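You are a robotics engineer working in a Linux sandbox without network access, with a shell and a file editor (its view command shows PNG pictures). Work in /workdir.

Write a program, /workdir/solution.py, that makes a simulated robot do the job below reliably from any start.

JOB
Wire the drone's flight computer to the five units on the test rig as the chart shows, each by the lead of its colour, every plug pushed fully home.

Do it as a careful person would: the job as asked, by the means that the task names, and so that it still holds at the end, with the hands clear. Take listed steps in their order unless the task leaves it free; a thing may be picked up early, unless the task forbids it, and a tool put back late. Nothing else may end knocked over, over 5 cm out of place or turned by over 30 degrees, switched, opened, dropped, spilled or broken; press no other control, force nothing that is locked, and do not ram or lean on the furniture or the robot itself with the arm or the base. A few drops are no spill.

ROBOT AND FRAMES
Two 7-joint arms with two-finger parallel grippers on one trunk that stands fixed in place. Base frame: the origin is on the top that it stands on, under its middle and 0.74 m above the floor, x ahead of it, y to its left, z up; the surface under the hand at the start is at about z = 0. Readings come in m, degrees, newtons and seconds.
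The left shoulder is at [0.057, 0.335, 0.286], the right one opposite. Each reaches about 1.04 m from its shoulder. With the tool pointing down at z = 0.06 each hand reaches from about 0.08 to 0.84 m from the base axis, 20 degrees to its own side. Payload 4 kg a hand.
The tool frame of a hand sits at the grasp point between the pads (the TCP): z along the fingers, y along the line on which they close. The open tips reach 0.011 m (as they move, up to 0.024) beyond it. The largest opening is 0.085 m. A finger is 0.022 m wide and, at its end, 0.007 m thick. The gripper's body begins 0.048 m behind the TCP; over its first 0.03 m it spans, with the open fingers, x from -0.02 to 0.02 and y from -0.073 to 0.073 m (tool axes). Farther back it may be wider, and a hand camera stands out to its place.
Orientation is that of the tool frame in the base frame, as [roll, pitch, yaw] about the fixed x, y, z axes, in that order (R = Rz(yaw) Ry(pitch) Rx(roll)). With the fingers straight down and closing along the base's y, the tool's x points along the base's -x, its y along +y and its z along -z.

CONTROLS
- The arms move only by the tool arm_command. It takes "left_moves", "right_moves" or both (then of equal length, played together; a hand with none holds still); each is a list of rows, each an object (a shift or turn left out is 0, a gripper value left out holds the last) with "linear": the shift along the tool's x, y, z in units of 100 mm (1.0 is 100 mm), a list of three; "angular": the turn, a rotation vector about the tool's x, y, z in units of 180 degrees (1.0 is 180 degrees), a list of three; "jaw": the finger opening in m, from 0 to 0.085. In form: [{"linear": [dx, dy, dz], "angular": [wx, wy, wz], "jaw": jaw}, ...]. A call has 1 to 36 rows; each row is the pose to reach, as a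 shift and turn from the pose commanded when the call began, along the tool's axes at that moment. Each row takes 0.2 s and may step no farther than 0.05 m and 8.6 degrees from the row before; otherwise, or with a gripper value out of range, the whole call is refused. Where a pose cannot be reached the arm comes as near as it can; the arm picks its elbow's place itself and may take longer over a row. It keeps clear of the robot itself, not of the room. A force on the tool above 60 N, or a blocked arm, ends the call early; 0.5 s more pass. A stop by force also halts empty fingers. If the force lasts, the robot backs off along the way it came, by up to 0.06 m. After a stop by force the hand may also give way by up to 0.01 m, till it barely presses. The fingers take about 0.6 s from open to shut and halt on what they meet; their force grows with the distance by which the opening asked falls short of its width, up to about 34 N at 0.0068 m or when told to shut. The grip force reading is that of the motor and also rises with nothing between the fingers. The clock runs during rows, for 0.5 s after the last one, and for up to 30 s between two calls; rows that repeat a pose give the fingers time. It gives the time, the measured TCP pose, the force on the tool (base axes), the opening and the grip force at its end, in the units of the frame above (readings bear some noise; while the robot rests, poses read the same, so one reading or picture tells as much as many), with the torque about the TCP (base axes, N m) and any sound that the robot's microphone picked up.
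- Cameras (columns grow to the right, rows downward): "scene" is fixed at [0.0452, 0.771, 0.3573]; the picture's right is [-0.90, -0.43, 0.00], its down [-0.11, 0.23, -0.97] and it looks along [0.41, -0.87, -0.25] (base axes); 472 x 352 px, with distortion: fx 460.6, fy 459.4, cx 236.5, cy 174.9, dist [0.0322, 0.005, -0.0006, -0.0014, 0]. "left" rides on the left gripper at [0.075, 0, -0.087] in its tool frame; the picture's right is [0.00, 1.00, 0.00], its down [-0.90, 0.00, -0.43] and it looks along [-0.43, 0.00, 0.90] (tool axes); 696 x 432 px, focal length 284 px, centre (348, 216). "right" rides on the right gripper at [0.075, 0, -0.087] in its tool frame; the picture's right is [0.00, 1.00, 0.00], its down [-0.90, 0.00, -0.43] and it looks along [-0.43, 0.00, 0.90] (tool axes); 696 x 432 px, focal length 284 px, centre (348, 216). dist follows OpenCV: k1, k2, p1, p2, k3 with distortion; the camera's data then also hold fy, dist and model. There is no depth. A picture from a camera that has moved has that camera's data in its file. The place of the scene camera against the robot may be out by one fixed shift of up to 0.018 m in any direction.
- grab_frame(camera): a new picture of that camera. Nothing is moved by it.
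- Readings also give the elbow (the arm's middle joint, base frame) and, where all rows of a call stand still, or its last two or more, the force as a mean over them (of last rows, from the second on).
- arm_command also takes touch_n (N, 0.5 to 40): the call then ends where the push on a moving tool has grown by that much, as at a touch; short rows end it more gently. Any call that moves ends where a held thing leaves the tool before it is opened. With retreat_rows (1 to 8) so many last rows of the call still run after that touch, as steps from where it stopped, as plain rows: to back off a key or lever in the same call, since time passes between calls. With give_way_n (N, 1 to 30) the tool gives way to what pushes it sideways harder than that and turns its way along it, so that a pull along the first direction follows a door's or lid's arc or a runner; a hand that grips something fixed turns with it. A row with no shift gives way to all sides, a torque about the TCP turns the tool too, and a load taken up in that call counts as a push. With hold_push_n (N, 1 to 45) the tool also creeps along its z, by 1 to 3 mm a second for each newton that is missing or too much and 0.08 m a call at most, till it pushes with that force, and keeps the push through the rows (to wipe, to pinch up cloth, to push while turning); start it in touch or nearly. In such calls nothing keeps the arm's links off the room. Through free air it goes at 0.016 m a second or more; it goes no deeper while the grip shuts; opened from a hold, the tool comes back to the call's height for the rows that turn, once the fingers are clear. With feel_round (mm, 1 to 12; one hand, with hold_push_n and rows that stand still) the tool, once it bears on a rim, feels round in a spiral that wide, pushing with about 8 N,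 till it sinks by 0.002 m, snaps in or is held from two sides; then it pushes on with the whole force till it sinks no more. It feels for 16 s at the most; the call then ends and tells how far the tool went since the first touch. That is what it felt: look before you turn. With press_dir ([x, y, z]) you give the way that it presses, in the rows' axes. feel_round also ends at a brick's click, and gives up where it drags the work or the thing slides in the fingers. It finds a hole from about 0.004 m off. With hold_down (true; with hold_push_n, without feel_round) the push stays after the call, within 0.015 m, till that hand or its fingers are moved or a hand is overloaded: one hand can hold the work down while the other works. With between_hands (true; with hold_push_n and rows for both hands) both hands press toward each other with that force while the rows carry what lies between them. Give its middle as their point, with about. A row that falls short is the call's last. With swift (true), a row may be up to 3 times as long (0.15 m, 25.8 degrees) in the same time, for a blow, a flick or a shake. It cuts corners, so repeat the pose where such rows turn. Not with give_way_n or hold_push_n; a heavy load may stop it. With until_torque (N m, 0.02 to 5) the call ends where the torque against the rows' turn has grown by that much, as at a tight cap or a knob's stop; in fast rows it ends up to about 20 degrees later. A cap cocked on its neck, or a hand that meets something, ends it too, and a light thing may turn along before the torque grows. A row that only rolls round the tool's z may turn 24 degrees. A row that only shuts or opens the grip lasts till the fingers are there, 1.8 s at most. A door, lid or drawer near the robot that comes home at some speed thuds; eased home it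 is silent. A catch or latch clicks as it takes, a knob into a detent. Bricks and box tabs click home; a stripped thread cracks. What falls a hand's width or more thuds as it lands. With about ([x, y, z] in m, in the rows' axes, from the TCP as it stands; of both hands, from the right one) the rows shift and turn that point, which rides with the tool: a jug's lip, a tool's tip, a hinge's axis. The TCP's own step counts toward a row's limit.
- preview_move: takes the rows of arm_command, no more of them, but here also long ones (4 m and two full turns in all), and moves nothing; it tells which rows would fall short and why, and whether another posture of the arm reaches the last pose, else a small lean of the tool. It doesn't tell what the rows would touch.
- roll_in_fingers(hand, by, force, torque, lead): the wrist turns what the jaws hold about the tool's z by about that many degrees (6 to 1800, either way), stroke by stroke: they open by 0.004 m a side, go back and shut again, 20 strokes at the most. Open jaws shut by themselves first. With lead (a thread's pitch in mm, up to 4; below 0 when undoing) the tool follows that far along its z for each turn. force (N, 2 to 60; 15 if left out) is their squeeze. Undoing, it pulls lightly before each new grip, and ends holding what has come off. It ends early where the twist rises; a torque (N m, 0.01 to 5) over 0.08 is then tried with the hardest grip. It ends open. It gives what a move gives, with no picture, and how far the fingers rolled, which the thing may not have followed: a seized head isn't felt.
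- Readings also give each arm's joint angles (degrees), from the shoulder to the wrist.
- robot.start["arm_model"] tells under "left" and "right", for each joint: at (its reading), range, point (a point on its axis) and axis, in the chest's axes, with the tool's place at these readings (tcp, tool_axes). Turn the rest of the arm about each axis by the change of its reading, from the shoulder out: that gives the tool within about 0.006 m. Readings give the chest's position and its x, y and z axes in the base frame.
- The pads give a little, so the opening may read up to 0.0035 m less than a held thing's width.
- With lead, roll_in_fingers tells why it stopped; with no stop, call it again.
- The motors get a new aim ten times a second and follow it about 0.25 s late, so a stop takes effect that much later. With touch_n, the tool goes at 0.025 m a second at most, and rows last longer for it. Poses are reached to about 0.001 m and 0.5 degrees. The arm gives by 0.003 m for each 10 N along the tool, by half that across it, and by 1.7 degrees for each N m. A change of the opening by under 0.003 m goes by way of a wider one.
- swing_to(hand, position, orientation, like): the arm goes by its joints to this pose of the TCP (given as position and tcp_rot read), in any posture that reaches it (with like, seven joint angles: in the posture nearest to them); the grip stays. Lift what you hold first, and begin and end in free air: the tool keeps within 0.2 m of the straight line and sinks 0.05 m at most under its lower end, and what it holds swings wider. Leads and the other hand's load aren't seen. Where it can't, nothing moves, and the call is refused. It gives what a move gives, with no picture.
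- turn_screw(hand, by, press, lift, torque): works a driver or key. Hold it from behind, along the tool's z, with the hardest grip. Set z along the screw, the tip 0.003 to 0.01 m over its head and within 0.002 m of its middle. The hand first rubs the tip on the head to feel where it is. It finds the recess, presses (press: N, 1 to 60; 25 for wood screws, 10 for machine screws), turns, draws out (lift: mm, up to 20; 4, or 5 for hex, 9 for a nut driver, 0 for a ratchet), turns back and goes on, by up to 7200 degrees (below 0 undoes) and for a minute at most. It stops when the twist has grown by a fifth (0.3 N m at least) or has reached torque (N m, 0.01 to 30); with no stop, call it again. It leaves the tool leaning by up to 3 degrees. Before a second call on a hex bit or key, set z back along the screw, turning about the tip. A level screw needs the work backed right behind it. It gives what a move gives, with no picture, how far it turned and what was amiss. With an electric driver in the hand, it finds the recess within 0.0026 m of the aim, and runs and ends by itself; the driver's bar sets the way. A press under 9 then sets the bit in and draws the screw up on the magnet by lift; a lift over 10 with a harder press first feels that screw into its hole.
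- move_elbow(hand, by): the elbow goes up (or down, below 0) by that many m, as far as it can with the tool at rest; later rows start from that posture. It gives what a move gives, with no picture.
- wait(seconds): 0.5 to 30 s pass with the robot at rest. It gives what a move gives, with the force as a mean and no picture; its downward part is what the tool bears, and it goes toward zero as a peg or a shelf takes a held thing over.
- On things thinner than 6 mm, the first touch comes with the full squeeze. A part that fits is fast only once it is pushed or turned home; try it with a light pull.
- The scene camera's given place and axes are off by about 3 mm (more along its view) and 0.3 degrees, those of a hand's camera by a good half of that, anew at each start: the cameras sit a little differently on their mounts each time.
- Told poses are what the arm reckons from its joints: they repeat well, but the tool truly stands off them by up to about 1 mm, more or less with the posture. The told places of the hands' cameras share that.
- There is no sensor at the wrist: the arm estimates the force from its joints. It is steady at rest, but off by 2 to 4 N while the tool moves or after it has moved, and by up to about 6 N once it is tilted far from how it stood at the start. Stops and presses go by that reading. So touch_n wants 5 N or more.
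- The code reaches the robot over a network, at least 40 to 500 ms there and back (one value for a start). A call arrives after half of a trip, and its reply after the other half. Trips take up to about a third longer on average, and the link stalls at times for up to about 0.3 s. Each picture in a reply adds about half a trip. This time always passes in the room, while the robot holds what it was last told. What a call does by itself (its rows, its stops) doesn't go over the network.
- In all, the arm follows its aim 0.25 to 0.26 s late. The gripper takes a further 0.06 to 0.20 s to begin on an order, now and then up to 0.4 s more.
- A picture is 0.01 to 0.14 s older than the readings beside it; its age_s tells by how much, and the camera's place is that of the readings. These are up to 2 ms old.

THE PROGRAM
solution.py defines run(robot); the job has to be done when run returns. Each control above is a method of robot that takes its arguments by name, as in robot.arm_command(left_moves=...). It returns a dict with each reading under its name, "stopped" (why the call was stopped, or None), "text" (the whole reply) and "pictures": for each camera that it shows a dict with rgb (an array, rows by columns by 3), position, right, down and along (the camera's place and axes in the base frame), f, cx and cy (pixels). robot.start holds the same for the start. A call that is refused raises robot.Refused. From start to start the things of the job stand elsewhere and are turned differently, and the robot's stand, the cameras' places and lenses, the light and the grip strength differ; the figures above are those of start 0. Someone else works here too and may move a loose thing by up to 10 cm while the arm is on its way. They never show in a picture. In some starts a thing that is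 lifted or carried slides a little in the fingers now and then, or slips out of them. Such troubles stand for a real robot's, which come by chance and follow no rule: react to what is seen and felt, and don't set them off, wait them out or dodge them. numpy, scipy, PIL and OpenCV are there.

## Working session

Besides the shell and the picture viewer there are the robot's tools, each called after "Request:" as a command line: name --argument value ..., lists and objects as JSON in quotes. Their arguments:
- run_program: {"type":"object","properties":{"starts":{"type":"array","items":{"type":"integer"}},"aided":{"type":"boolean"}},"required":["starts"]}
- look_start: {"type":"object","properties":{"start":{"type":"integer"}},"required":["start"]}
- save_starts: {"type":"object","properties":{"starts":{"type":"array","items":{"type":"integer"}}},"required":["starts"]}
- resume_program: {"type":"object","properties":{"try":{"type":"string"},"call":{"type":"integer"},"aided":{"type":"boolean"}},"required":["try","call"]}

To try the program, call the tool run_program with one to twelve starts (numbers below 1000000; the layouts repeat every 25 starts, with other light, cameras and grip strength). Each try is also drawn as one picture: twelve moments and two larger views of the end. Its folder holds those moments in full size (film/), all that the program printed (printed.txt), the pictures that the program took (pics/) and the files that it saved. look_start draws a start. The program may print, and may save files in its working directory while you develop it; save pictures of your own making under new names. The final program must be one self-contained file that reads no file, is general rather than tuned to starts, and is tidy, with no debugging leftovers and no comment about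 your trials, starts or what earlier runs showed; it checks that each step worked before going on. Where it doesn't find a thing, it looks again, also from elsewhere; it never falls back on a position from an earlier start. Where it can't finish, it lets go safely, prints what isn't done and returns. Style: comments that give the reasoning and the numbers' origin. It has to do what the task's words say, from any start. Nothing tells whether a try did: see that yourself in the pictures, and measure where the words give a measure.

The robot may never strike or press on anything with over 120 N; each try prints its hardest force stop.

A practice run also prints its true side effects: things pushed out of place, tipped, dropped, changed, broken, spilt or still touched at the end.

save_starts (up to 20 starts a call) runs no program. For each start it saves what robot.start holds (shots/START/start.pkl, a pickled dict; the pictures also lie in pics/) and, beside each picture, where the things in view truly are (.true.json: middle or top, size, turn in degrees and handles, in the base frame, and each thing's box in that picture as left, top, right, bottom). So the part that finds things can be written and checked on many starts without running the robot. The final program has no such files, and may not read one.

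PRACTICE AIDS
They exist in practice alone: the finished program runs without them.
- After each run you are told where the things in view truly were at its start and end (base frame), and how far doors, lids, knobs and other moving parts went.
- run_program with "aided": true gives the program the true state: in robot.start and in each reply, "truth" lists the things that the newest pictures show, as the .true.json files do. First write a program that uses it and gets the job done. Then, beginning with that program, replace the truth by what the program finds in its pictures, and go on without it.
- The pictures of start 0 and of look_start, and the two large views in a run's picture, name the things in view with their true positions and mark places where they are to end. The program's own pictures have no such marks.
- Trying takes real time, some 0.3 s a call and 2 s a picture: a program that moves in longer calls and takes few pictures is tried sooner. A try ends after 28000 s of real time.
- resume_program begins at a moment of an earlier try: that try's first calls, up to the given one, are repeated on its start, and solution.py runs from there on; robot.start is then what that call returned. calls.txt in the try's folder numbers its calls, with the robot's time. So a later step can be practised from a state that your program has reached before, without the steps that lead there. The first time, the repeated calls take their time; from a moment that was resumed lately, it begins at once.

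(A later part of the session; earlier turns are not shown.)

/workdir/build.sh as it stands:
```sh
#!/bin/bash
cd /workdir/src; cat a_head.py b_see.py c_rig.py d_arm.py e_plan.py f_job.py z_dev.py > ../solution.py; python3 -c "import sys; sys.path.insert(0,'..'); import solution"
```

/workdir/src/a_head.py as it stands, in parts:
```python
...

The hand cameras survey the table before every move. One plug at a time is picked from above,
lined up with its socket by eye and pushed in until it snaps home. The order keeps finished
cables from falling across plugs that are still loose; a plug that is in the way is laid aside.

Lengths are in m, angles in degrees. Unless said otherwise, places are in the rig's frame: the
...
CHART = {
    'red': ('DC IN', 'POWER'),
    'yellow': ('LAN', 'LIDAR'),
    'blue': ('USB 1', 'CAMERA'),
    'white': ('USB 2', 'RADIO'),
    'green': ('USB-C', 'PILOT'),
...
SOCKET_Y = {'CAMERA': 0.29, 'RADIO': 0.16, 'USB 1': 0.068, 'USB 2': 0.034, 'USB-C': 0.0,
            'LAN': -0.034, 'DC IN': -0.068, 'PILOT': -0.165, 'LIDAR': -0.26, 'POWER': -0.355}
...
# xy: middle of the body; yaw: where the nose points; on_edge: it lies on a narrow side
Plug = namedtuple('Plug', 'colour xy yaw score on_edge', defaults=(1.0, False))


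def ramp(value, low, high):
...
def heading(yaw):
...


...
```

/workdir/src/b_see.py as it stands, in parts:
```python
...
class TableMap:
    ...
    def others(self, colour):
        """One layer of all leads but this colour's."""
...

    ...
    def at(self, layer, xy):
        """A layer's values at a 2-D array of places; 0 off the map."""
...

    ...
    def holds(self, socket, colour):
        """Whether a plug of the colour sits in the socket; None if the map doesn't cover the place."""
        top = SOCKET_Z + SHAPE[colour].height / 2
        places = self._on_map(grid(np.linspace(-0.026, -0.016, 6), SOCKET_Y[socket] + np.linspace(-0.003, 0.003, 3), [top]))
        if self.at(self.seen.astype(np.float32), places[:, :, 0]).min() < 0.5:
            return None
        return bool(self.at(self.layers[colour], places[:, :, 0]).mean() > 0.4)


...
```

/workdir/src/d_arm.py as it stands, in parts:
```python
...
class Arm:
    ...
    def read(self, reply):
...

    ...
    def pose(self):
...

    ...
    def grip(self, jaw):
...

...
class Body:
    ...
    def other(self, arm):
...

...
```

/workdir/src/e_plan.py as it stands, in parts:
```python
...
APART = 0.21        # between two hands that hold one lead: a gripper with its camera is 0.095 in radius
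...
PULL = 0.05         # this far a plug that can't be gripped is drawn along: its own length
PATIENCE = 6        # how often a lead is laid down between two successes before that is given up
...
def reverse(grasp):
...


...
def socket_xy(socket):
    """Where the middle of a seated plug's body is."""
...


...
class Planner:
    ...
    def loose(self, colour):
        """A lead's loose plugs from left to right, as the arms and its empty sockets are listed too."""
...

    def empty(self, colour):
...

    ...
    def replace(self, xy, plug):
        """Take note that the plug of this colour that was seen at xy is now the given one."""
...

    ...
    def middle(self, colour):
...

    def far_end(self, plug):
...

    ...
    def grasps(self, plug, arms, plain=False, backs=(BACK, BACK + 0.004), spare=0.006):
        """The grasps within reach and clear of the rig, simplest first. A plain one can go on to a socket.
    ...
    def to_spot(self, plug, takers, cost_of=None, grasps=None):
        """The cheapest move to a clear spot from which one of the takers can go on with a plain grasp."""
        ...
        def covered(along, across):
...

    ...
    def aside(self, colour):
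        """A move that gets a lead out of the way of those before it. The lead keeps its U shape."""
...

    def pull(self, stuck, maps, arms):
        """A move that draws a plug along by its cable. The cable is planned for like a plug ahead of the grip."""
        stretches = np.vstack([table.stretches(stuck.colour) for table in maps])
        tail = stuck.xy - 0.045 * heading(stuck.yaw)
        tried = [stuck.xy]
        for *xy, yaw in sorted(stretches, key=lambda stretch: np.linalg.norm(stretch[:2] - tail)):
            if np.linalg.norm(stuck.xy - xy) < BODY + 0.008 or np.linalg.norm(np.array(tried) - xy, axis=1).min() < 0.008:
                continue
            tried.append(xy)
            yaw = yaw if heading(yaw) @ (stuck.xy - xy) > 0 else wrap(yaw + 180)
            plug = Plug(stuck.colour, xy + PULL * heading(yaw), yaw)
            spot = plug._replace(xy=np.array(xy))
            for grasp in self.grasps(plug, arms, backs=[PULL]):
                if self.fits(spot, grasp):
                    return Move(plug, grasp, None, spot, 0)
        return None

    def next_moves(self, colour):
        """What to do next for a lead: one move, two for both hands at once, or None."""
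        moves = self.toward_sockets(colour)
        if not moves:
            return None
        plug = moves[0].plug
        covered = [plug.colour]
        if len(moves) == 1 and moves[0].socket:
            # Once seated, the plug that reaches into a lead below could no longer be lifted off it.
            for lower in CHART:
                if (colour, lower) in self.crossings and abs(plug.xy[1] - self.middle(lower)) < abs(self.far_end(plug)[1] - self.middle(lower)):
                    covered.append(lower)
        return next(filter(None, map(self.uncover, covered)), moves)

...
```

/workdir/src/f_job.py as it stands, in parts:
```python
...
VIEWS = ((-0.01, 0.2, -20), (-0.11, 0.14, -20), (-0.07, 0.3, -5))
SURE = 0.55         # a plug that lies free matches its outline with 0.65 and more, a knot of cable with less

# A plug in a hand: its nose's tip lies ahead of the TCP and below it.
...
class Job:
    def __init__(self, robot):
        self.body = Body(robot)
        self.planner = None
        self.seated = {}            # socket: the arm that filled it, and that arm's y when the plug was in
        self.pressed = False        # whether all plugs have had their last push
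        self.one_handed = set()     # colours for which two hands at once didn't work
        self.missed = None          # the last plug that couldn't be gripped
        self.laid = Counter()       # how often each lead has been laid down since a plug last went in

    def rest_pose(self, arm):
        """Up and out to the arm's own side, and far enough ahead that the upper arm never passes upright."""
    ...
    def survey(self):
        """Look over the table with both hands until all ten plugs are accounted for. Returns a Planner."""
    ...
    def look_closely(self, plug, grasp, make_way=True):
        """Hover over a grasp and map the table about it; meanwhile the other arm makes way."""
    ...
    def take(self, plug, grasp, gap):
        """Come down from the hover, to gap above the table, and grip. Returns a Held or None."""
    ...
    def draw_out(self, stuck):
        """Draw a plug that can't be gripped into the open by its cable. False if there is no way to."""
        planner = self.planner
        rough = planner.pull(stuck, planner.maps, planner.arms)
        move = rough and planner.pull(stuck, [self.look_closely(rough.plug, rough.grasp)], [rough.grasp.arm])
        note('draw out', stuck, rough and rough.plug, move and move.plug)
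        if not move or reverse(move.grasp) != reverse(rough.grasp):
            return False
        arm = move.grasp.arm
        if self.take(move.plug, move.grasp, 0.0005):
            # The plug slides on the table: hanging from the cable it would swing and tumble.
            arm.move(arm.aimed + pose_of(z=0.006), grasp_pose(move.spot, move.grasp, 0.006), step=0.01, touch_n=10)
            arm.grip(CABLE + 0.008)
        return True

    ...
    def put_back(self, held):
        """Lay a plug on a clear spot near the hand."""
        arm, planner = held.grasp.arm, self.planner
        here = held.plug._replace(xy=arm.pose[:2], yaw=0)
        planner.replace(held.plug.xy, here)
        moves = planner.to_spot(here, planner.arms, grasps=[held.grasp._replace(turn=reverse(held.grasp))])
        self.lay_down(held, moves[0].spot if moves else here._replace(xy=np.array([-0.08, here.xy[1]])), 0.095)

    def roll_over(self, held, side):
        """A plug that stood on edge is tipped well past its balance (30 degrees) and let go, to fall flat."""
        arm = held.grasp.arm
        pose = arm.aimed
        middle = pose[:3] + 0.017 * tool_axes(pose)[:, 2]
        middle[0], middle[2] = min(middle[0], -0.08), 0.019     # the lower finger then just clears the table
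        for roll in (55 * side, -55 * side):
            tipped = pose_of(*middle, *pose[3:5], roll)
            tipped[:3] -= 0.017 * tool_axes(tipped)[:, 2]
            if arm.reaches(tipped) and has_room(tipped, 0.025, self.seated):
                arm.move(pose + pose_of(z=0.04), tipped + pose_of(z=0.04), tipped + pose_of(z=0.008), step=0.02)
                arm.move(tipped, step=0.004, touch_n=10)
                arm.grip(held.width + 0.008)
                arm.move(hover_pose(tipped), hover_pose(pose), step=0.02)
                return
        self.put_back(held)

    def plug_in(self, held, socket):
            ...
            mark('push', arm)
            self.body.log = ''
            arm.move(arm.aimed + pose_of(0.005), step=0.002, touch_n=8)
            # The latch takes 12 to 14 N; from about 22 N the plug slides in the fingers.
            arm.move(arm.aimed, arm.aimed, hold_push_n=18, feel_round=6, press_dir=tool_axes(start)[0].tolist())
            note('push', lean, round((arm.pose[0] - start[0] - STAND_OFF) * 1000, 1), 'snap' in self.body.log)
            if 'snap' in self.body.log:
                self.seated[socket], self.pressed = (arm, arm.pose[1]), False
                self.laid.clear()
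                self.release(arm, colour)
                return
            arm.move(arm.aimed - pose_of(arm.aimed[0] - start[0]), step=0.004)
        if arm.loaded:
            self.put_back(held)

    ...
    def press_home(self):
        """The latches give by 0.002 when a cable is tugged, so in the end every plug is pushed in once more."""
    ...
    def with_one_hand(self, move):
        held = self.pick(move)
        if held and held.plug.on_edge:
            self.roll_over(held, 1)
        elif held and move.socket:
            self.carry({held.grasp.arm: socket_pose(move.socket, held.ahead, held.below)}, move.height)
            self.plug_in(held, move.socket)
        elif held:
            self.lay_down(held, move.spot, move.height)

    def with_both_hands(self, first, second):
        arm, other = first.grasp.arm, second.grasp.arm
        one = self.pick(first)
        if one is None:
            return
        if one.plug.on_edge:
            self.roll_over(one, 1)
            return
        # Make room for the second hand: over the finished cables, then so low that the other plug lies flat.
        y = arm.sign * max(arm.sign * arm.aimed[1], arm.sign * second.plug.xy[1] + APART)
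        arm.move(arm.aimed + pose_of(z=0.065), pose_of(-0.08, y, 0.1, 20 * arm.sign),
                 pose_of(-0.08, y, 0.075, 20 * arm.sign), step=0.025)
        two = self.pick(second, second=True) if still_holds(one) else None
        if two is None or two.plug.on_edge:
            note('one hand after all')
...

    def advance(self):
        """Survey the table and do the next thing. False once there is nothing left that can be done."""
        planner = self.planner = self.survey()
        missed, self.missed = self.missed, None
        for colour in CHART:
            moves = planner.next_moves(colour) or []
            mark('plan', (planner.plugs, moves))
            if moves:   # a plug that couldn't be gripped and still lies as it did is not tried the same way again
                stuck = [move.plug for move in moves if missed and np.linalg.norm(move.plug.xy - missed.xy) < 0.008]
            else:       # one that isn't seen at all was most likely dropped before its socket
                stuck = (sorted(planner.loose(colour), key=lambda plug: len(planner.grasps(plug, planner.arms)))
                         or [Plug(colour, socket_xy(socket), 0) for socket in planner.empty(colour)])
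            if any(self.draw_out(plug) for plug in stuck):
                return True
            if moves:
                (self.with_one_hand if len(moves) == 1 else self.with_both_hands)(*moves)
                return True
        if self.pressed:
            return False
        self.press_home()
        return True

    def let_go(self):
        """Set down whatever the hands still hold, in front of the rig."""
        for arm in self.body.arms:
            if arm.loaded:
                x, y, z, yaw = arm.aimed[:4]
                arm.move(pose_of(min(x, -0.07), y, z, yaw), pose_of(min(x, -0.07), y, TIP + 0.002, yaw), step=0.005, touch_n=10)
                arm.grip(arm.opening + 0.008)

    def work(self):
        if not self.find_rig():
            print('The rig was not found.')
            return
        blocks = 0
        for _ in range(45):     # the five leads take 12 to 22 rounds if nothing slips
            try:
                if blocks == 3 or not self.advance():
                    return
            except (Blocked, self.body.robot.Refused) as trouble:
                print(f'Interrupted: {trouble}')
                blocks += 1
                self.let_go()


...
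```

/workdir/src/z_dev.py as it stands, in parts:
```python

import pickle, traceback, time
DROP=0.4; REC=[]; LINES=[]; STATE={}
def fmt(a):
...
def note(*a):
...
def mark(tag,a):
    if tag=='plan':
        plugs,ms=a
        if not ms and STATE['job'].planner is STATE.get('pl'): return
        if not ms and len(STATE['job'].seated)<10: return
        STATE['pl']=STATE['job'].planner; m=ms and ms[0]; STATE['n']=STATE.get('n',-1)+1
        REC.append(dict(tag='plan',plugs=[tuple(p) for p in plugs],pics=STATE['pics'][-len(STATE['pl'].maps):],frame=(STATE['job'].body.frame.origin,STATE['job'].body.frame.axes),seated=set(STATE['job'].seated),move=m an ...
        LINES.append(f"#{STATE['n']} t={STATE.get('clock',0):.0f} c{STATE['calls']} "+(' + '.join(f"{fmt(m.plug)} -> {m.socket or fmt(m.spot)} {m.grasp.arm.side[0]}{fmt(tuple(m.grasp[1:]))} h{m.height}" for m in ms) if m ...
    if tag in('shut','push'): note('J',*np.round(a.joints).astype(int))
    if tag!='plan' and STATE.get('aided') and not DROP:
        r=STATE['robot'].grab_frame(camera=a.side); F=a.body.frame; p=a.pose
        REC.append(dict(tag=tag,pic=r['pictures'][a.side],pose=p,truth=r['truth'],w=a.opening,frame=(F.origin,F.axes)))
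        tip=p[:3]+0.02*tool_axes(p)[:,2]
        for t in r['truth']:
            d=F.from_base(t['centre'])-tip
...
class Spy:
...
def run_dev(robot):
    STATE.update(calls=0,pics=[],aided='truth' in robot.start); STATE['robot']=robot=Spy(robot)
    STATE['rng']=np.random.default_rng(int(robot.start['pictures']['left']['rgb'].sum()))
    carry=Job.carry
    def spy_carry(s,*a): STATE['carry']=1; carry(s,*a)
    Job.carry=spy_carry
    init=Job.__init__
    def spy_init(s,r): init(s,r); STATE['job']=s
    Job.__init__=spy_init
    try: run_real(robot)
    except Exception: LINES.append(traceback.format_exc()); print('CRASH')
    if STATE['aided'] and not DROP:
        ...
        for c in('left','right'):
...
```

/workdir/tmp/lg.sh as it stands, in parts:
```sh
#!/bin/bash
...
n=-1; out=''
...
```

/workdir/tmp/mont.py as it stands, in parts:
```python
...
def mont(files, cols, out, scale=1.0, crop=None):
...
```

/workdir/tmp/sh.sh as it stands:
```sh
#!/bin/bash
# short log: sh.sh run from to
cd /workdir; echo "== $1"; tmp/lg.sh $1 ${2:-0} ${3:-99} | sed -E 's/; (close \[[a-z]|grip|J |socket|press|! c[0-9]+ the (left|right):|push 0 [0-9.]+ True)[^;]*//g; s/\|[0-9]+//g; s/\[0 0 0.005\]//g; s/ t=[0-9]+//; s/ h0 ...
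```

```bash
cd /workdir; W=300 tmp/sh.sh 022_start20 | sed -E 's/the (left|right) hand//; s/ +/ /g; s/! c[0-9]+ heard: //g' | cut -c1-260 | head -44; W=900 tmp/sh.sh 022_start10 | grep -B1 -A2 -E "60N|short by" | sed -E 's/ +/ /g'
```

```text
== 022_start20
#0 c10 y(-55,-21,-12) -> y(-80,41,0) r 
#1 c22 y(-66,-76,-12) -> y(-80,-22,0) r h0.2 ; DROP r 14/14
#2 c32 r(-152,-61,4) -> DC IN r 
#3 c48 w(-51,-208,-11) -> w(-80,-463,-40) r r/y ; DROP r 2/13
#4 c61 r(-141,-122,-26) -> r(-155,-78,20) r[0 -12 0.005] h0.11 r/y,r/w,r/y ; crowded 30 ; DROP r 10/11
#5 c74 w(-52,-225,-17) -> w(-80,-463,-40) r 
#6 c86 w(-37,-163,43) -> w(-65,-400,-40) r[-20 0 0.005] ; crowded 10 ; DROP r 14/14
#7 c96 r(-114,-145,-34) -> POWER r 
#8 c112 y(-81,-22,9) -> LIDAR r h0.2 + y(-95,41,18) -> LAN l h0.2 ; DROP l 3/5 ; lost 0 ; draw out y(-25,-76,33) y(-19,-76,30) None
#9 c140 b(-28,168,34) -> USB 1 l[-20 0 0.005] ; crowded 18 ; DROP l 5/8 ; thud ; lost 0 ; draw out y(-25,-77,30) y(-19,-75,30) None
#10 c151 b(-52,108,4) -> USB 1 l ; DROP l 4/6 ; lost 0 ; draw out y(-25,-76,33) y(-19,-76,30) None
#11 c162 b(-52,64,-11) -> USB 1 l ; DROP l 3/7 ; lost 0 ; draw out y(-25,-77,32) y(-21,-77,30) None
#12 c173 b(-49,62,-11) -> USB 1 l ; DROP l 3/6 ; lost 0 ; draw out y(-25,-77,32) y(-21,-77,30) None
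#13 c184 b(-42,63,-10) -> USB 1 l ; DROP l 7/7 ; lost 0 ; draw out y(-25,-76,33) y(-19,-76,30) None
#14 c195 b(-33,73,-5) -> USB 1 l ; draw out y(-25,-77,31) y(-21,-76,30) None
#15 c213 g(-36,373,-22) -> g(-65,398,0) l ; DROP l 9/10 ; draw out y(-25,-76,32) y(-21,-75,30) None
#16 c225 g(-59,323,-19) -> g(-65,342,0) l ; draw out y(-25,-76,32) y(-21,-76,30) None
#17 c239 b(-61,216,26) -> CAMERA l ; draw out y(-25,-76,33) y(-19,-75,30) None
#18 c257 w(-65,-401,-40) -> w(-80,-1,40) r h0.2 ; DROP r 5/24 ; thud ; draw out y(-25,-77,32) y(-21,-76,30) None ; draw out w(-36,-387,-33) w(-70,-369,-40) w(-61,-375,-40) ; draw out y(-25,-76,33) y(-19,-75,30) None
#19 c281 w(-77,-360,-38E) -> w(-95,-1,40) r h0.2 ; crowded 67 
#20 c293 w(-122,-277,-58) -> w(-80,-393,-40) r[10 -12 0.005] ; crowded 112 ; DROP r 6/8 ; ! c299 row 5 (right hand): the held thing left the tool; sured one
#21 c304 w(-129,-276,-45) -> w(-80,-393,-40) r[0 -12 0.005] ; crowded 78 
#22 c316 w(-104,-41,68) -> w(-80,6,40) r h0.2 ; draw out y(-25,-78,32) y(-21,-78,30) y(-18,-66,40) 
#23 c338 y(-64,-107,35) -> LAN r h0.2 ; crowded 94 ; DROP r 12/15 ; lost 0 ; looking again [] [y(-129,-192,-60) w(-82,1,48) w(-106,-311,-57) g(-67,347,3) g(-59,405,1)] ; looking again [] [y(-129,-192,-60) w(-106,-311,-57) w(-82,1,48) g(-67,347,3) g(-59,405,1)]
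#24 c353 y(-125,-194,-56) -> y(-65,-183,0) r[10 -12 0.005] ; close [] ; looking again [] [y(-131,-190,-60) w(-81,-1,48) w(-106,-311,-57) g(-67,346,2) g(-58,403,1)] ; looking again [] [y(-131,-175,122) w(-106,-312,-58) w(-81,-1,48) g(-67,346,2) g(-58,403,1)] ; 
#25 c364 y(-131,-175,122) -> y(-185,-50,40) r[160 24 0.005] ; close [] ; ! c367 right hand out of reach, approached as far as the arm can: row 15 (row 15: joint 1, 3, 7 at its end (1 is at the shoulder); ; swung right [-33.2 33.6 -61 91.6 19.6 90.1 148.5] ; lo
#26 c376 y(-128,-193,-60) -> y(-65,-176,0) r[0 -24 0.005] ; close [] ; looking again [] [y(-127,-179,118) w(-82,-0,48) w(-106,-311,-57) g(-67,346,2) g(-58,404,2)] ; looking again [] [y(-127,-179,118) w(-105,-311,-58) w(-82,-0,48) g(-67,346,2) g(-58,404,2)] ; l
#27 c387 y(-127,-179,118) -> y(-185,-50,40) r[160 12 0.005] ; close [] ; ! c390 right hand out of reach, approached as far as the arm can: row 15 (row 15: joint 1, 3, 7 at its end (1 is at the shoulder); ; swung right [-33.5 33.2 -61.1 91.9 19.4 89.6 148.9] ; 
#28 c399 y(-129,-191,-57) -> y(-65,-176,0) r[0 -24 0.005] ; close [] ; looking again [] [y(-130,-191,-60) w(-81,-0,48) w(-106,-311,-57) g(-67,346,2) g(-59,404,1)] ; looking again [] [y(-119,-189,-41) w(-106,-311,-57) w(-81,-0,48) g(-67,346,2) g(-59,404,1)] ; l
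#29 c410 y(-119,-189,-41) -> y(-65,-183,0) r[0 -12 0.005] ; close [] ; looking again [] [y(-129,-192,-60) w(-82,-0,47) w(-107,-310,-57) g(-67,346,3) g(-59,404,2)] ; looking again [] [y(-130,-190,-56) w(-106,-311,-58) w(-82,-0,47) g(-67,346,3) g(-59,404,2)] ; l
#30 c421 y(-130,-190,-56) -> y(-65,-176,0) r[0 -24 0.005] ; close [] ; looking again [] [y(-129,-192,-61) w(-82,-0,47) w(-106,-311,-57) g(-67,346,2) g(-58,404,1)] ; looking again [] [y(-129,-191,-57) w(-106,-311,-58) w(-82,-0,47) g(-67,346,2) g(-58,404,1)] ; l
#31 c432 y(-129,-191,-57) -> y(-65,-176,0) r[0 -24 0.005] ; draw out y(-129,-191,-57) y(-150,-201,-90) y(-143,-202,-80) ; ! c440 right hand out of reach, approached as far as the arm can: row 18 (row 18: joint 1, 3, 7 at its end (1 is at the shoulder); ; swung
#32 c449 y(-123,-190,-60) -> y(-50,-176,0) r[10 -12 0.005] ; close [] ; looking again [] [y(-124,-189,-59) w(-82,-0,48) w(-106,-311,-57) g(-67,346,3) g(-59,403,1)] ; looking again [] [y(-124,-189,-59) w(-105,-312,-56) w(-82,-0,48) g(-67,346,3) g(-59,403,1)] ; 
#33 c460 y(-124,-189,-59) -> y(-65,-176,0) r[10 -12 0.005] ; draw out y(-124,-189,-59) y(-131,-198,-70) y(-132,-199,-70) ; ! c468 right hand out of reach, approached as far as the arm can: row 17 (row 17: joint 1, 3, 7 at its end (1 is at the shoulder); ; swun
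#34 c477 y(-124,-190,-59) -> y(-65,-176,0) r[10 -12 0.005] ; close [] ; looking again [] [y(-127,-187,-59) w(-82,-0,48) w(-106,-311,-57) g(-67,346,2) g(-59,404,1)] ; looking again [] [y(-127,-187,-59) w(-106,-312,-57) w(-82,-0,48) g(-67,346,2) g(-59,404,1)] ; 
#35 c488 y(-127,-187,-59) -> y(-50,-176,0) r[10 -12 0.005] ; draw out y(-127,-187,-59) y(-139,-197,-80) y(-141,-197,-80) ; ! c496 right hand out of reach, approached as far as the arm can: row 17 (row 17: joint 1, 3, 7 at its end (1 is at the shoulder); ; swun
#36 c505 y(-126,-185,-55) -> y(-50,-176,0) r[10 -12 0.005] ; covered 45 ; looking again [] [y(-125,-186,-56) w(-82,-0,49) w(-106,-311,-57) g(-67,346,3) g(-59,404,1)] ; looking again [] [y(-126,-185,-55) w(-106,-311,-57) w(-82,-0,49) g(-67,346,3) g(-59,404,1)] 
#37 c516 y(-126,-185,-55) -> y(-50,-176,0) r[10 -12 0.005] ; draw out y(-126,-185,-55) y(-133,-196,-70) y(-142,-197,-80) ; pop ; ! c524 right hand out of reach, approached as far as the arm can: row 17 (row 17: joint 1, 3, 7 at its end (1 is at the shoulder); 
#38 c542 y(-80,-259,-53) -> y(-65,-232,-20) r[0 -12 0.005] ; looking again [] [y(-64,-237,-21) y(-130,-76,-178) w(-82,-0,47) w(-107,-310,-58) g(-68,346,2) g(-59,404,2)] ; looking again [] [y(-64,-237,-21) y(-130,-76,-178) w(-106,-311,-57) w(-82,-0,47) g(-68,34
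#39 c560 y(-63,-236,-21) -> LIDAR r ; DROP r 6/7 ; lost 0 ; looking again [] [y(-48,-270,-39) y(-114,-185,-43) w(-82,-2,46) w(-107,-310,-57) g(-67,344,2) g(-58,402,1)] ; looking again [] [y(-48,-270,-39) y(-114,-185,-43) w(-106,-311,-56) w(-82,-2,46) g(-67,344
#40 c575 y(-47,-270,-40) -> LIDAR r ; DROP r 3/9 ; thud ; lost 0 ; looking again [] [y(-55,-279,-45) y(-116,-186,-45) w(-82,-1,47) w(-106,-311,-57) g(-67,345,3) g(-59,403,2)] ; looking again [] [y(-55,-279,-45) y(-116,-186,-45) w(-106,-311,-56) w(-82,-1,47) g(
#41 c590 y(-54,-279,-45) -> LIDAR r ; DROP r 6/10 ; lost 0 ; looking again [] [y(-30,-264,-34) y(-122,-183,-56) w(-82,-0,47) w(-106,-311,-57) g(-67,346,2) g(-59,403,1)] ; looking again [] [y(-30,-264,-34) y(-106,-83,5) w(-106,-311,-57) w(-82,-0,47) g(-67,346,2
#42 c605 y(-29,-264,-36) -> LIDAR r[20 0 0.005] ; crowded 18 ; DROP r 4/8 ; lost 0
#15 c213 w(-97,-402,-4) -> w(-65,-204,40) r ; DROP r 8/11
#16 c223 w(-106,-466,-32E) -> USB 2 r h0.2 + w(-77,-266,22) -> RADIO l h0.2 ; crowded 113 ; push 0 19.5 False ; push 12 19.1 False ; push -10 15.9 False ; DROP l 6/11 ; ! c252 left hand out of reach, approached as far as the arm can: row 7 (row 7: the arm would meet the other arm; short by 0.006 m ; ! c253 left hand out of reach, approached as far as the arm can: row 1 (row 1: the arm would meet the other arm; short by 0.028 m ; ! c254 left hand out of reach, approached as far as the arm can: row 1 (row 1: the arm would meet the other arm; short by 0.028 m ; ! c255 left hand out of reach, approached as far as the arm can: row 1 (row 1: the arm would meet the other arm; short by 0.028 m ; ! c256 left hand out of reach, approached as far as the arm can: row 1 (row 1: the arm would meet the other arm; short by 0.028 m ; ! c257 left hand out of reach, approached as far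 as the arm can: 
#17 c265 w(-97,49,26) -> RADIO l 
#18 c281 w(-95,-93,-47) -> USB 2 r ; DROP r 8/11 ; ! c287 heard: thud ; lost 0 ; draw out w(-35,34,-16E) w(-31,30,-20) w(-32,29,-20) 
--
#22 c347 g(-82,394,32) -> USB-C l h0.2 + g(-51,209,-5) -> PILOT r h0.2 ; DROP l 4/22 ; ! c359 heard: thud, thud row 12 (right hand): the held thing left the tool; sured one ; lost 0 ; looking again [RADIO] [g(-46,162,-19E) g(-21,312,22)] ; looking again [RADIO] [g(-46,162,-19E) g(-21,312,22)] ; looking again [RADIO] [g(-19,313,24) g(-46,162,-19E)] ; looking again [] [w(-12,152,96) g(-21,153,-21) g(-21,313,23)] ; looking again [] [w(-12,152,96) g(-21,153,-21) g(-21,313,23)] ; looking again [] [w(-12,152,96) g(-20,313,25) g(-21,153,-21)]
#23 c379 g(-21,153,-21) -> g(-65,202,0) l[0 12 0.005] h0.2 g/w ; ! c383 heard: pop row 3 (left hand): 60N ; sured one ; landed on something [-0.0044 0.001 0.0186 -0.2373 0.0001 0.2934] ; looking again [] [w(-16,155,-177) g(-29,147,-25) g(-21,313,23)]
#24 c392 g(-29,147,-25) -> g(-65,202,0) l[10 0 0.005] h0.2 g/w ; crowded 59 ; landed on something [ 0.0006 0.0005 0.0032 -0.0007 -0.2 0.2 ] ; looking again [] [w(-20,160,8) g(-29,146,-20) g(-21,313,23)]
#25 c405 g(-26,142,-20) -> g(-65,202,20) l[0 0 0.009] h0.2 g/w ; draw out g(-26,142,-20) g(-41,149,-20) g(-38,150,-20) ; looking again [] [w(-21,160,13) g(-79,163,-22) g(-24,311,14)]
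```

```bash
cd /workdir/tmp; python3 sv.py 022_start20 "[8,9,22,23,24,37,38,40]" "y0=0.15,y1=-0.45,k=0.0015,x0=0.06"; cp m1.png m2.png;  python3 sv.py 022_start10 "[16,17,22,23,24,25,26,27]" "y0=0.40,y1=-0.20,k=0.0015,x0=0.06"; python3 -c "
from mont import *; mont(['m2.png','m1.png'],1,'m1.png')"; cd ..; tmp/lg.sh 022_start10 16 16 | tr ';' '\n' | cut -c1-150 | head -40; grep -m3 "joint 1, 3, 7" runs/022_start20/log.txt;  grep -A12 "^#25" runs/022_start20/log.txt | grep -v looking | cut -c1-250
```

```text
#16 t=367 c223 w(-106,-466,-32E|76) -> USB 2 r[0 0 0.005] h0.2 + w(-77,-266,22|95) -> RADIO l[0 0 0.005] h0.2  
 close [w(-105,-465,-33|100)] 
 grip 0.0173 
 J -49 38 -29 130 47 24 127 
 close [w(-58,-256,26|58)] 
 close [w(-58,-259,22|76)] 
 crowded 113 
 grip 0.0168 
 J 50 73 -40 41 40 75 91 
 socket 1.4 6 -0.3 0.02 
 J -4 43 -46 114 47 43 109 
 ! c242 the left: [0.0, 0.0065, -0.0025] 
 push 0 19.5 False 
 J 13 34 -26 126 61 24 89 
 ! c246 the left: [-0.0001, 0.0068, -0.0015] 
 push 12 19.1 False 
 J -6 48 -46 102 36 54 123 
 ! c250 the left: [0.0006, 0.0032, 0.0044] 
 push -10 15.9 False 
 DROP l 6/11 
 ! c252 left hand out of reach, approached as far as the arm can: row 7 (row 7: the arm would meet the other arm
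 short by 0.006 m  
 ! c253 left hand out of reach, approached as far as the arm can: row 1 (row 1: the arm would meet the other arm
 short by 0.028 m  
 ! c254 left hand out of reach, approached as far as the arm can: row 1 (row 1: the arm would meet the other arm
 short by 0.028 m  
 ! c255 left hand out of reach, approached as far as the arm can: row 1 (row 1: the arm would meet the other arm
 short by 0.028 m  
 ! c256 left hand out of reach, approached as far as the arm can: row 1 (row 1: the arm would meet the other arm
 short by 0.028 m  
 ! c257 left hand out of reach, approached as far as the arm can: row 1 (row 1: the arm would meet the other arm
 short by 0.028 m  
 ! c258 left hand out of reach, approached as far as the arm can: row 1 (row 1: the arm would meet the other arm
 short by 0.028 m 
    ! c367 right hand out of reach, approached as far as the arm can: row 15 (row 15: joint 1, 3, 7 at its end (1 is at the shoulder); short by 0.006 m and 5.0 degrees)
    ! c390 right hand out of reach, approached as far as the arm can: row 15 (row 15: joint 1, 3, 7 at its end (1 is at the shoulder); short by 0.006 m and 5.0 degrees)
    ! c440 right hand out of reach, approached as far as the arm can: row 18 (row 18: joint 1, 3, 7 at its end (1 is at the shoulder); short by 0.007 m and 5.0 degrees)
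#25 t=612 c364 y(-131,-175,122|47) -> y(-185,-50,40|100) r[160 24 0.005] h0.095    | y(-131,-175,122|47) w(-106,-312,-58|99) w(-81,-1,48|86) g(-67,345,-2|97) g(-58,403,-2|93)
    close []
    ! c367 right hand out of reach, approached as far as the arm can: row 15 (row 15: joint 1, 3, 7 at its end (1 is at the shoulder); short by 0.006 m and 5.0 degrees)
    swung right [-33.2 33.6 -61 91.6 19.6 90.1 148.5]
#26 t=637 c376 y(-128,-193,-60|49) -> y(-65,-176,0|100) r[0 -24 0.005] h0.095    | y(-128,-193,-60|49) w(-106,-311,-56|99) w(-81,0,48|86) g(-67,345,-1|97) g(-58,403,-3|93)
    close []
#27 t=655 c387 y(-127,-179,118|44) -> y(-185,-50,40|100) r[160 12 0.005] h0.095    | y(-127,-179,118|44) w(-105,-311,-58|99) w(-82,-0,48|86) g(-67,345,-1|97) g(-58,403,-3|93)
```

View /workdir/tmp/m1.png

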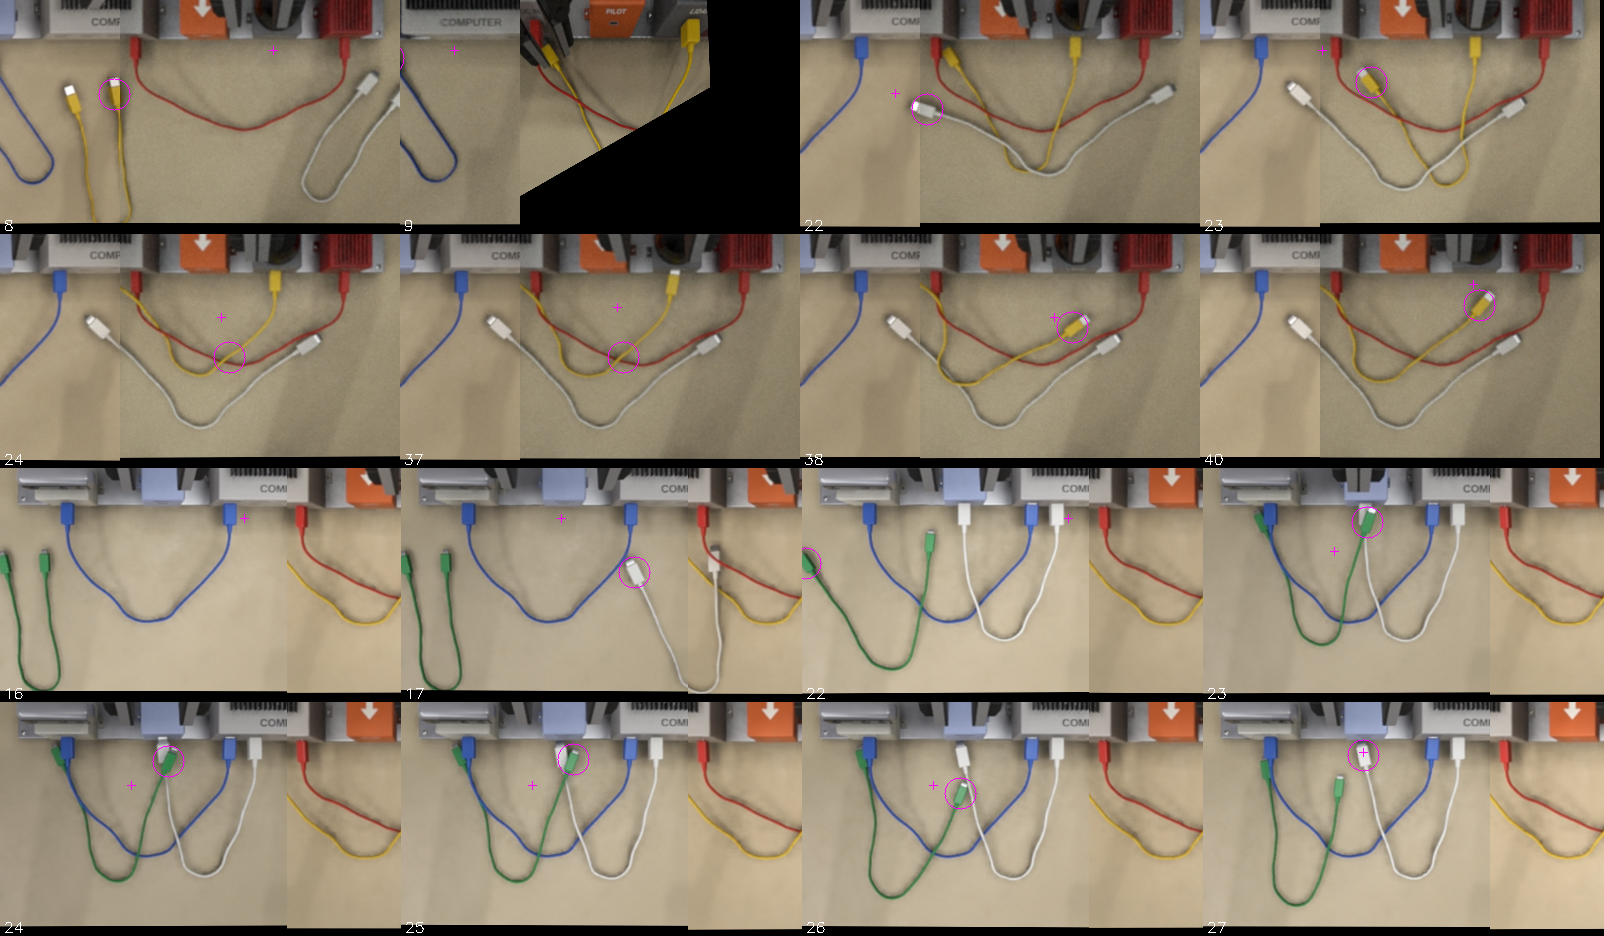

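```bash
cd /workdir; python3 - <<'P'
def sub(f,a,b):
    s=open('src/'+f).read(); assert s.count(a)==1,(f,a,s.count(a)); open('src/'+f,'w').write(s.replace(a,b))
sub('b_see.py','''None if the map doesn't cover the place."""''','''None if the place is off the map or under another lead."""''')
sub('b_see.py','''        if self.at(self.seen.astype(np.float32), places[:, :, 0]).min() < 0.5:
            return None
        return bool(self.at(self.layers[colour], places[:, :, 0]).mean() > 0.4)
''','''        seen, own, others = (self.at(layer, places[:, :, 0]).mean()
                             for layer in (self.seen.astype(np.float32), self.layers[colour], self.others(colour)))
        if own > 0.4:
            return True
        return None if seen < 0.98 or others > 0.3 else False
''')
sub('f_job.py','''SURE = 0.55         # a plug that lies free matches its outline with 0.65 and more, a knot of cable with less
''','')
sub('a_head.py','''defaults=(1.0, False))
''','''defaults=(1.0, False))
SURE = 0.55                 # a plug that lies free matches its outline with a score of 0.65 and more, a knot of cable with less
''')
sub('e_plan.py','''    def pull(self, stuck, maps, arms):
        """A move that draws a plug along by its cable. The cable is planned for like a plug ahead of the grip."""
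        stretches = np.vstack([table.stretches(stuck.colour) for table in maps])
        tail = stuck.xy - 0.045 * heading(stuck.yaw)
''','''    def hidden_end(self, colour):
        """Where a plug that isn't seen will be: on the rig or at its foot, ahead of the foremost stray piece of cable."""
        known = [socket_xy(socket) for socket in CHART[colour] if socket in self.seated]
        known += [plug.xy for plug in self.loose(colour) if plug.score > SURE]
        stray = [xy for table in self.maps for *xy, _ in table.stretches(colour)
                 if all(np.linalg.norm(end - xy) > 0.1 for end in known)]
        return [Plug(colour, np.add(max(stray), [PULL, 0]), 0)] if stray else []

    def pull(self, stuck, back, maps, arms):
        """A move that draws a plug along by its cable, gripped about that far back."""
        stretches = np.vstack([table.stretches(stuck.colour) for table in maps])
        tail = stuck.xy - back * heading(stuck.yaw)
''')
sub('e_plan.py','''            plug = Plug(stuck.colour, xy + PULL * heading(yaw), yaw)
''','''            plug = Plug(stuck.colour, xy + PULL * heading(yaw), yaw)    # as if the cable ran straight on to its plug
''')
sub('f_job.py','''        rough = planner.pull(stuck, planner.maps, planner.arms)
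        move = rough and planner.pull(stuck, [self.look_closely(rough.plug, rough.grasp)], [rough.grasp.arm])
        note('draw out', stuck, rough and rough.plug, move and move.plug)
        if not move or reverse(move.grasp) != reverse(rough.grasp):
            return False
        arm = move.grasp.arm
        if self.take(move.plug, move.grasp, 0.0005):
''','''        back = 0.045 + 0.035 * (self.pulled[stuck.colour] % 3)      # another piece of cable each time
        rough = planner.pull(stuck, back, planner.maps, planner.arms)
        if rough is None or self.pulled[stuck.colour] == PATIENCE:
            return False
        self.pulled[stuck.colour] += 1
        arm = rough.grasp.arm
        move = planner.pull(stuck, back, [self.look_closely(rough.plug, rough.grasp)], [arm])
        note('draw out', stuck, rough and rough.plug, move and move.plug)
        if move and reverse(move.grasp) == reverse(rough.grasp) and self.take(move.plug, move.grasp, 0.0005):
''')
sub('f_job.py','''since a plug last went in
''','''since a plug last went in
        self.pulled = Counter()     # and how often it has been drawn along by its cable
''')
sub('f_job.py','''                self.laid.clear()
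''','''                self.laid, self.pulled = Counter(), Counter()
''')
sub('f_job.py','''        moves = planner.to_spot(here, planner.arms, grasps=[held.grasp._replace(turn=reverse(held.grasp))])
''','''        limit = arm.sign * self.body.other(arm).pose[1] + APART

        def cost_of(xy):
            return np.where(arm.sign * xy[:, 1] > limit, 0.5 * np.linalg.norm(xy - here.xy, axis=1), np.inf)
        moves = planner.to_spot(here, planner.arms, cost_of, [held.grasp._replace(turn=reverse(held.grasp))])
''')
sub('f_job.py','Lay a plug on a clear spot near the hand.','Lay a plug on a clear spot near the hand, and not toward the other one.')
s=open('src/f_job.py').read()
i=s.index('    def advance('); j=s.index('    def let_go(')
s=s[:i]+'''    def stuck_plugs(self, colour, moves, missed):
        """The plugs for which a grasp has just failed or can't be planned at all, the worst placed first."""
        planner = self.planner
        if moves:
            stuck = [move.plug for move in moves if missed and move.plug.colour == missed.colour
                     and (move.plug.score < SURE or np.linalg.norm(move.plug.xy - missed.xy) < 0.008)]
        elif planner.empty(colour) and not planner.loose(colour):
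            return planner.hidden_end(colour)
        else:
            stuck = sorted(planner.loose(colour), key=lambda plug: len(planner.grasps(plug, planner.arms)))
        return sum(([plug] if plug.score > SURE else planner.hidden_end(plug.colour) for plug in stuck), [])

    def advance(self):
        """Survey the table and do the next thing. False once there is nothing left that can be done."""
        planner = self.planner = self.survey()
        missed, self.missed = self.missed, None
        for colour in CHART:
            moves = planner.next_moves(colour) or []
            mark('plan', (planner.plugs, moves))
            if any(map(self.draw_out, self.stuck_plugs(colour, moves, missed))):
                return True
            if moves:
                (self.with_one_hand if len(moves) == 1 else self.with_both_hands)(*moves)
                return True
        if self.pressed:
            return False
        self.press_home()
        return True

'''+s[j:]
open('src/f_job.py','w').write(s)
sub('z_dev.py',"""        if not ms and STATE['job'].planner is STATE.get('pl'): return
        if not ms and len(STATE['job'].seated)<10: return
""","""        if not ms and STATE['job'].planner is STATE.get('pl'): return
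        if not ms and len(STATE['job'].seated)<10 and not STATE['job'].planner.empty(sys._getframe(1).f_locals['colour']): return
""")
sub('z_dev.py',"import pickle,","import sys, pickle,")
P
./build.sh; grep -n "^#23" -B1 -A8 runs/022_start20/log.txt | cut -c1-120; sed -n '338,350p' runs/022_start20/calls.txt | tr '\n' ';'
```

```text
165-    J 0 44 -44 127 61 34 129
166:#23 t=572 c338 y(-64,-107,35|95) -> LAN r[0 0 0.005] h0.2    | y(-64,-107,35|95) w(-82,-0,46|86) w(-101,-320,-57|81)
167-    close [y(-63,-105,38|96)]
168-    crowded 94
169-    grip 0.0148
170-    J -1 42 -44 130 61 32 126
171-    DROP r 12/15
172-    lost 0
173-    looking again [] [y(-129,-192,-60|46) w(-82,1,48|86) w(-106,-311,-57|83) g(-67,347,3|89) g(-59,405,1|82)]
174-    looking again [] [y(-129,-192,-60|46) w(-106,-311,-57|99) w(-82,1,48|86) g(-67,347,3|89) g(-59,405,1|82)]
338 572.5 s grab_frame;339 577.2 s arm_command;340 577.3 s grab_frame;341 578.5 s arm_command;342 580.0 s arm_command;343 581.2 s arm_command;344 586.8 s arm_command;345 590.0 s arm_command;346 590.1 s grab_frame;347 590.3 s grab_frame;348 592.4 s arm_command;349 592.4 s grab_frame;350 592.6 s grab_frame;
```

```bash
cd /workdir; python3 - <<'P'
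def sub(f,a,b):
    s=open('src/'+f).read(); assert s.count(a)==1,(f,a,s.count(a)); open('src/'+f,'w').write(s.replace(a,b))
sub('z_dev.py',"DROP=0.4;","PRE=['DC IN','POWER','LIDAR','USB 1','CAMERA']; DROP=1e-9;")
sub('z_dev.py',"def spy_init(s,r): init(s,r); STATE['job']=s","""def spy_init(s,r):
        init(s,r); STATE['job']=s
        for k in PRE: s.seated[k]=(s.body.left if SOCKET_Y[k]>-0.05 else s.body.right,SOCKET_Y[k])""")
sub('z_dev.py',"""    STATE['rng']=""","""    if PRE: robot.start['pictures']={c:robot.grab_frame(camera=c)['pictures'][c] for c in('left','right')}
    STATE['rng']=""")
P
./build.sh
```

```text
(no output)
```

Request:
resume_program --try "022_start20" --call 345 --aided true

```text
start 20: the program ran to its end; ended at 951 s after 236 calls; force stops 0; side effects: none; picture: runs/023_start20/film.png
truly, at the start (base frame, m): blue lead middle [0.258, 0.069, 0.003]; blue plug middle [0.34, 0.154, 0.005], turned -58.0 degrees; blue plug middle [0.37, 0.106, 0.005], turned -58.0 degrees; white lead middle [0.241, -0.219, 0.003]; white plug middle [0.358, -0.213, 0.005], turned -101.0 degrees; white plug middle [0.348, -0.268, 0.005], turned -101.0 degrees; green lead middle [0.249, 0.332, 0.002]; green plug middle [0.364, 0.31, 0.005], turned -115.0 degrees; green plug middle [0.34, 0.259, 0.005], turned -115.0 degrees; yellow lead middle [0.229, -0.074, 0.003]; yellow plug middle [0.346, -0.081, 0.007], turned -103.0 degrees; yellow plug middle [0.334, -0.136, 0.007], turned -103.0 degrees; red lead middle [0.133, -0.15, 0.003]; red plug middle [0.247, -0.121, 0.006], turned -89.0 degrees; red plug middle [0.248, -0.176, 0.006], turned -92.0 degrees; wiring chart middle [0.61, -0.101, 0.133], turned -89.0 degrees
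truly, at the end (base frame, m): blue lead middle [0.285, 0.12, 0.019]; blue plug middle [0.384, 0.23, 0.036], turned -90.0 degrees; blue plug middle [0.384, 0.008, 0.036], turned -90.0 degrees; white lead middle [0.273, 0.037, 0.018]; white plug middle [0.384, 0.1, 0.036], turned -90.0 degrees; white plug middle [0.384, -0.026, 0.035], turned -90.0 degrees; green lead middle [0.278, -0.143, 0.019]; green plug middle [0.384, -0.061, 0.036], turned -89.0 degrees; green plug middle [0.384, -0.225, 0.037], turned -90.0 degrees; yellow lead middle [0.299, -0.208, 0.025]; yellow plug middle [0.387, -0.094, 0.037], turned -90.0 degrees; yellow plug middle [0.387, -0.32, 0.036], turned -90.0 degrees; red lead middle [0.304, -0.269, 0.015]; red plug middle [0.384, -0.128, 0.035], turned -90.0 degrees; red plug middle [0.384, -0.415, 0.035], turned -90.0 degrees; stapler arm middle [0.591, 0.53, 0.041], turned to -0.0 degrees (shut 0.0, open 9.0)
truly, parts that move: stapler arm turns from 0 (shut) to 9 (open) degrees: -0 at the start, -0 to -0 on the way, -0 at the end
cycles 12 t 951.4
```

```bash
cd /workdir; W=500 tmp/sh.sh 023_start20 | sed -E 's/; looking again[^;]*//g; s/ +/ /g' | cut -c1-300; sed -i "s/^PRE=\[[^]]*\]; DROP=1e-9/PRE=[]; DROP=0.3/" src/z_dev.py; grep -n "^PRE" src/z_dev.py; ./build.sh
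```

```text
== 023_start20
#0 c13 y(-129,-190,-56) -> y(-65,-176,0) r[10 -12 0.005] ; close [] 
#1 c24 y(-131,-175,121) -> y(-185,-50,40) r[160 24 0.005] ; draw out y(40,-16,0) y(-57,-116,-10) y(-62,-95,10) 
#2 c34 none ; draw out y(-18,-53,51) y(-87,-94,30) y(-75,-91,30) 
#3 c44 y(-69,-65,67) -> y(-50,-141,40) l[0 12 0.005] ; crowded 123 ; ! c52 row 9 (left hand): the held thing left the tool; sured one
#4 c57 none ; draw out y(-62,-59,64) y(-105,-130,30) y(-101,-129,30) 
#5 c67 y(-92,-89,69) -> LAN l h0.2 ; crowded 115 
#6 c83 w(-106,-310,-57) -> w(-200,-43,0) r[0 -12 0.005] ; crowded 88 
#7 c95 w(-116,1,-15) -> RADIO r 
#8 c111 w(-173,-60,-79) -> USB 2 r 
#9 c127 g(-67,346,3) -> g(-50,216,0) l 
#10 c139 g(-57,402,26) -> USB-C l h0.2 + g(-56,219,-5) -> PILOT r h0.2 
#11 c170 none 
#12 c235 none 
3:PRE=[]; DROP=0.3; REC=[]; LINES=[]; STATE={}
```

```bash
cd /workdir; python3 - <<'P'
def sub(f,a,b):
    s=open('src/'+f).read(); assert s.count(a)==1,(f,a,s.count(a)); open('src/'+f,'w').write(s.replace(a,b))
sub('a_head.py','''The hand cameras survey the table before every move. One plug at a time is picked from above,
lined up with its socket by eye and pushed in until it snaps home. The order keeps finished
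cables from falling across plugs that are still loose; a plug that is in the way is laid aside.
''','''The hand cameras survey the table before every move, so each move also checks the one before.
A plug is picked from above, lined up with its socket by eye and pushed in until it is heard to
snap home; a lead that has far to go travels in both hands. Leads that are hooked into each other
are parted first, and plugs that a finished cable would fall across are laid aside. In the end
every plug is pressed once more and looked at.
''')
sub('a_head.py','''SURE = 0.55                 # a plug that lies free matches its outline with a score of 0.65 and more, a knot of cable with less
''','''SURE = 0.55                 # a plug that lies free matches its outline with a score above this, a knot of cable below
''')
sub('f_job.py','range(45):     # the five leads take 12 to 22 rounds if nothing slips','range(50):     # up to three moves for each of the ten plugs, and the rest for mishaps')
sub('f_job.py','def roll_over(self, held, side):','def roll_over(self, held):')
sub('f_job.py','for roll in (55 * side, -55 * side):','for roll in (55, -55):')
sub('f_job.py','self.roll_over(held, 1)','self.roll_over(held)')
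sub('f_job.py','self.roll_over(one, 1)','self.roll_over(one)')
sub('e_plan.py','''            for lower in CHART:
                if (colour, lower) in self.crossings and abs(plug.xy[1] - self.middle(lower)) < abs(self.far_end(plug)[1] - self.middle(lower)):
                    covered.append(lower)
''','''            covered += [lower for upper, lower in self.crossings if upper == colour
                        and abs(plug.xy[1] - self.middle(lower)) < abs(self.far_end(plug)[1] - self.middle(lower))]
''')
P
cat > final.sh <<'E'
#!/bin/bash
cd /workdir/src; cat a_head.py b_see.py c_rig.py d_arm.py e_plan.py f_job.py | grep -vE '^\s*(note|mark)\(' > ../solution.py; cd ..; python3 -c "import solution"
E
chmod +x final.sh; ./final.sh; awk 'length>120{print FILENAME":"NR": "length": "$0}' solution.py; python3 -m pyflakes solution.py 2>&1 | head; python3 -m pycodestyle --max-line-length=130 solution.py 2>&1 | head; wc solution.py
```

```text
solution.py:302: 124:         places = self._on_map(grid(np.linspace(-0.026, -0.016, 6), SOCKET_Y[socket] + np.linspace(-0.003, 0.003, 3), [top]))
solution.py:628: 123:     outline = np.array([(0.011, jaw / 2 + 0.007, TIP), (0.011, jaw / 2 + 0.013, -0.013), (0.0135, jaw / 2 + 0.032, -0.024),
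solution.py:680: 130:         return [socket_xy(socket) for socket in CHART[colour] if socket in self.seated] + [plug.xy for plug in self.loose(colour)]
solution.py:694: 124:         laps = {pair for found in seen for pair, count in Counter(crossing[1:] for crossing in found).items() if count == 2}
solution.py:773: 122:         poses = grid(np.arange(-0.23, -0.045, 0.015), np.arange(-0.54, 0.5, 0.007), np.arange(-40, 41, 20)).reshape(-1, 3)
solution.py:775: 123:         costs = cost_of(xy) if cost_of else 0.5 * np.linalg.norm(xy - plug.xy, axis=1) + 2 * ~self.is_safe(plug.colour, xy)
solution.py:826: 122:             if self.is_safe(colour, plug.xy) and (not follows or self.is_safe(colour, plug.xy + [0, 0.052 * side], 0.04)):
solution.py:847: 130:             crossed = self.loose(colour)[0] is not plug if socket == self.empty(colour)[0] else self.loose(colour)[-1] is not plug
solution.py:856: 121:         return next(filter(None, (self.aside(plug.colour) for plug in plugs if self.laid[plug.colour] < PATIENCE)), None)
solution.py:887: 121:             neighbours = [p for p in self.plugs if p.colour not in (upper, lower) and -0.1 < side * p.xy[1] - edge < 0.14
solution.py:893: 122:         """Where a plug that isn't seen will be: on the rig or at its foot, ahead of the foremost stray piece of cable."""
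solution.py:906: 122:             if np.linalg.norm(stuck.xy - xy) < BODY + 0.008 or np.linalg.norm(np.array(tried) - xy, axis=1).min() < 0.008:
solution.py:1256: 124:                     trailer.grasp.arm: pose_of(-0.08, SOCKET_Y[unit] + trailer.grasp.arm.sign * APART, 0.08)}, first.height)
solution.py:1296: 128:                 arm.move(pose_of(min(x, -0.07), y, z, yaw), pose_of(min(x, -0.07), y, TIP + 0.002, yaw), step=0.005, touch_n=10)
python3.13: No module named pyflakes
python3.13: No module named pycodestyle
 1324  8640 69432 solution.py
```

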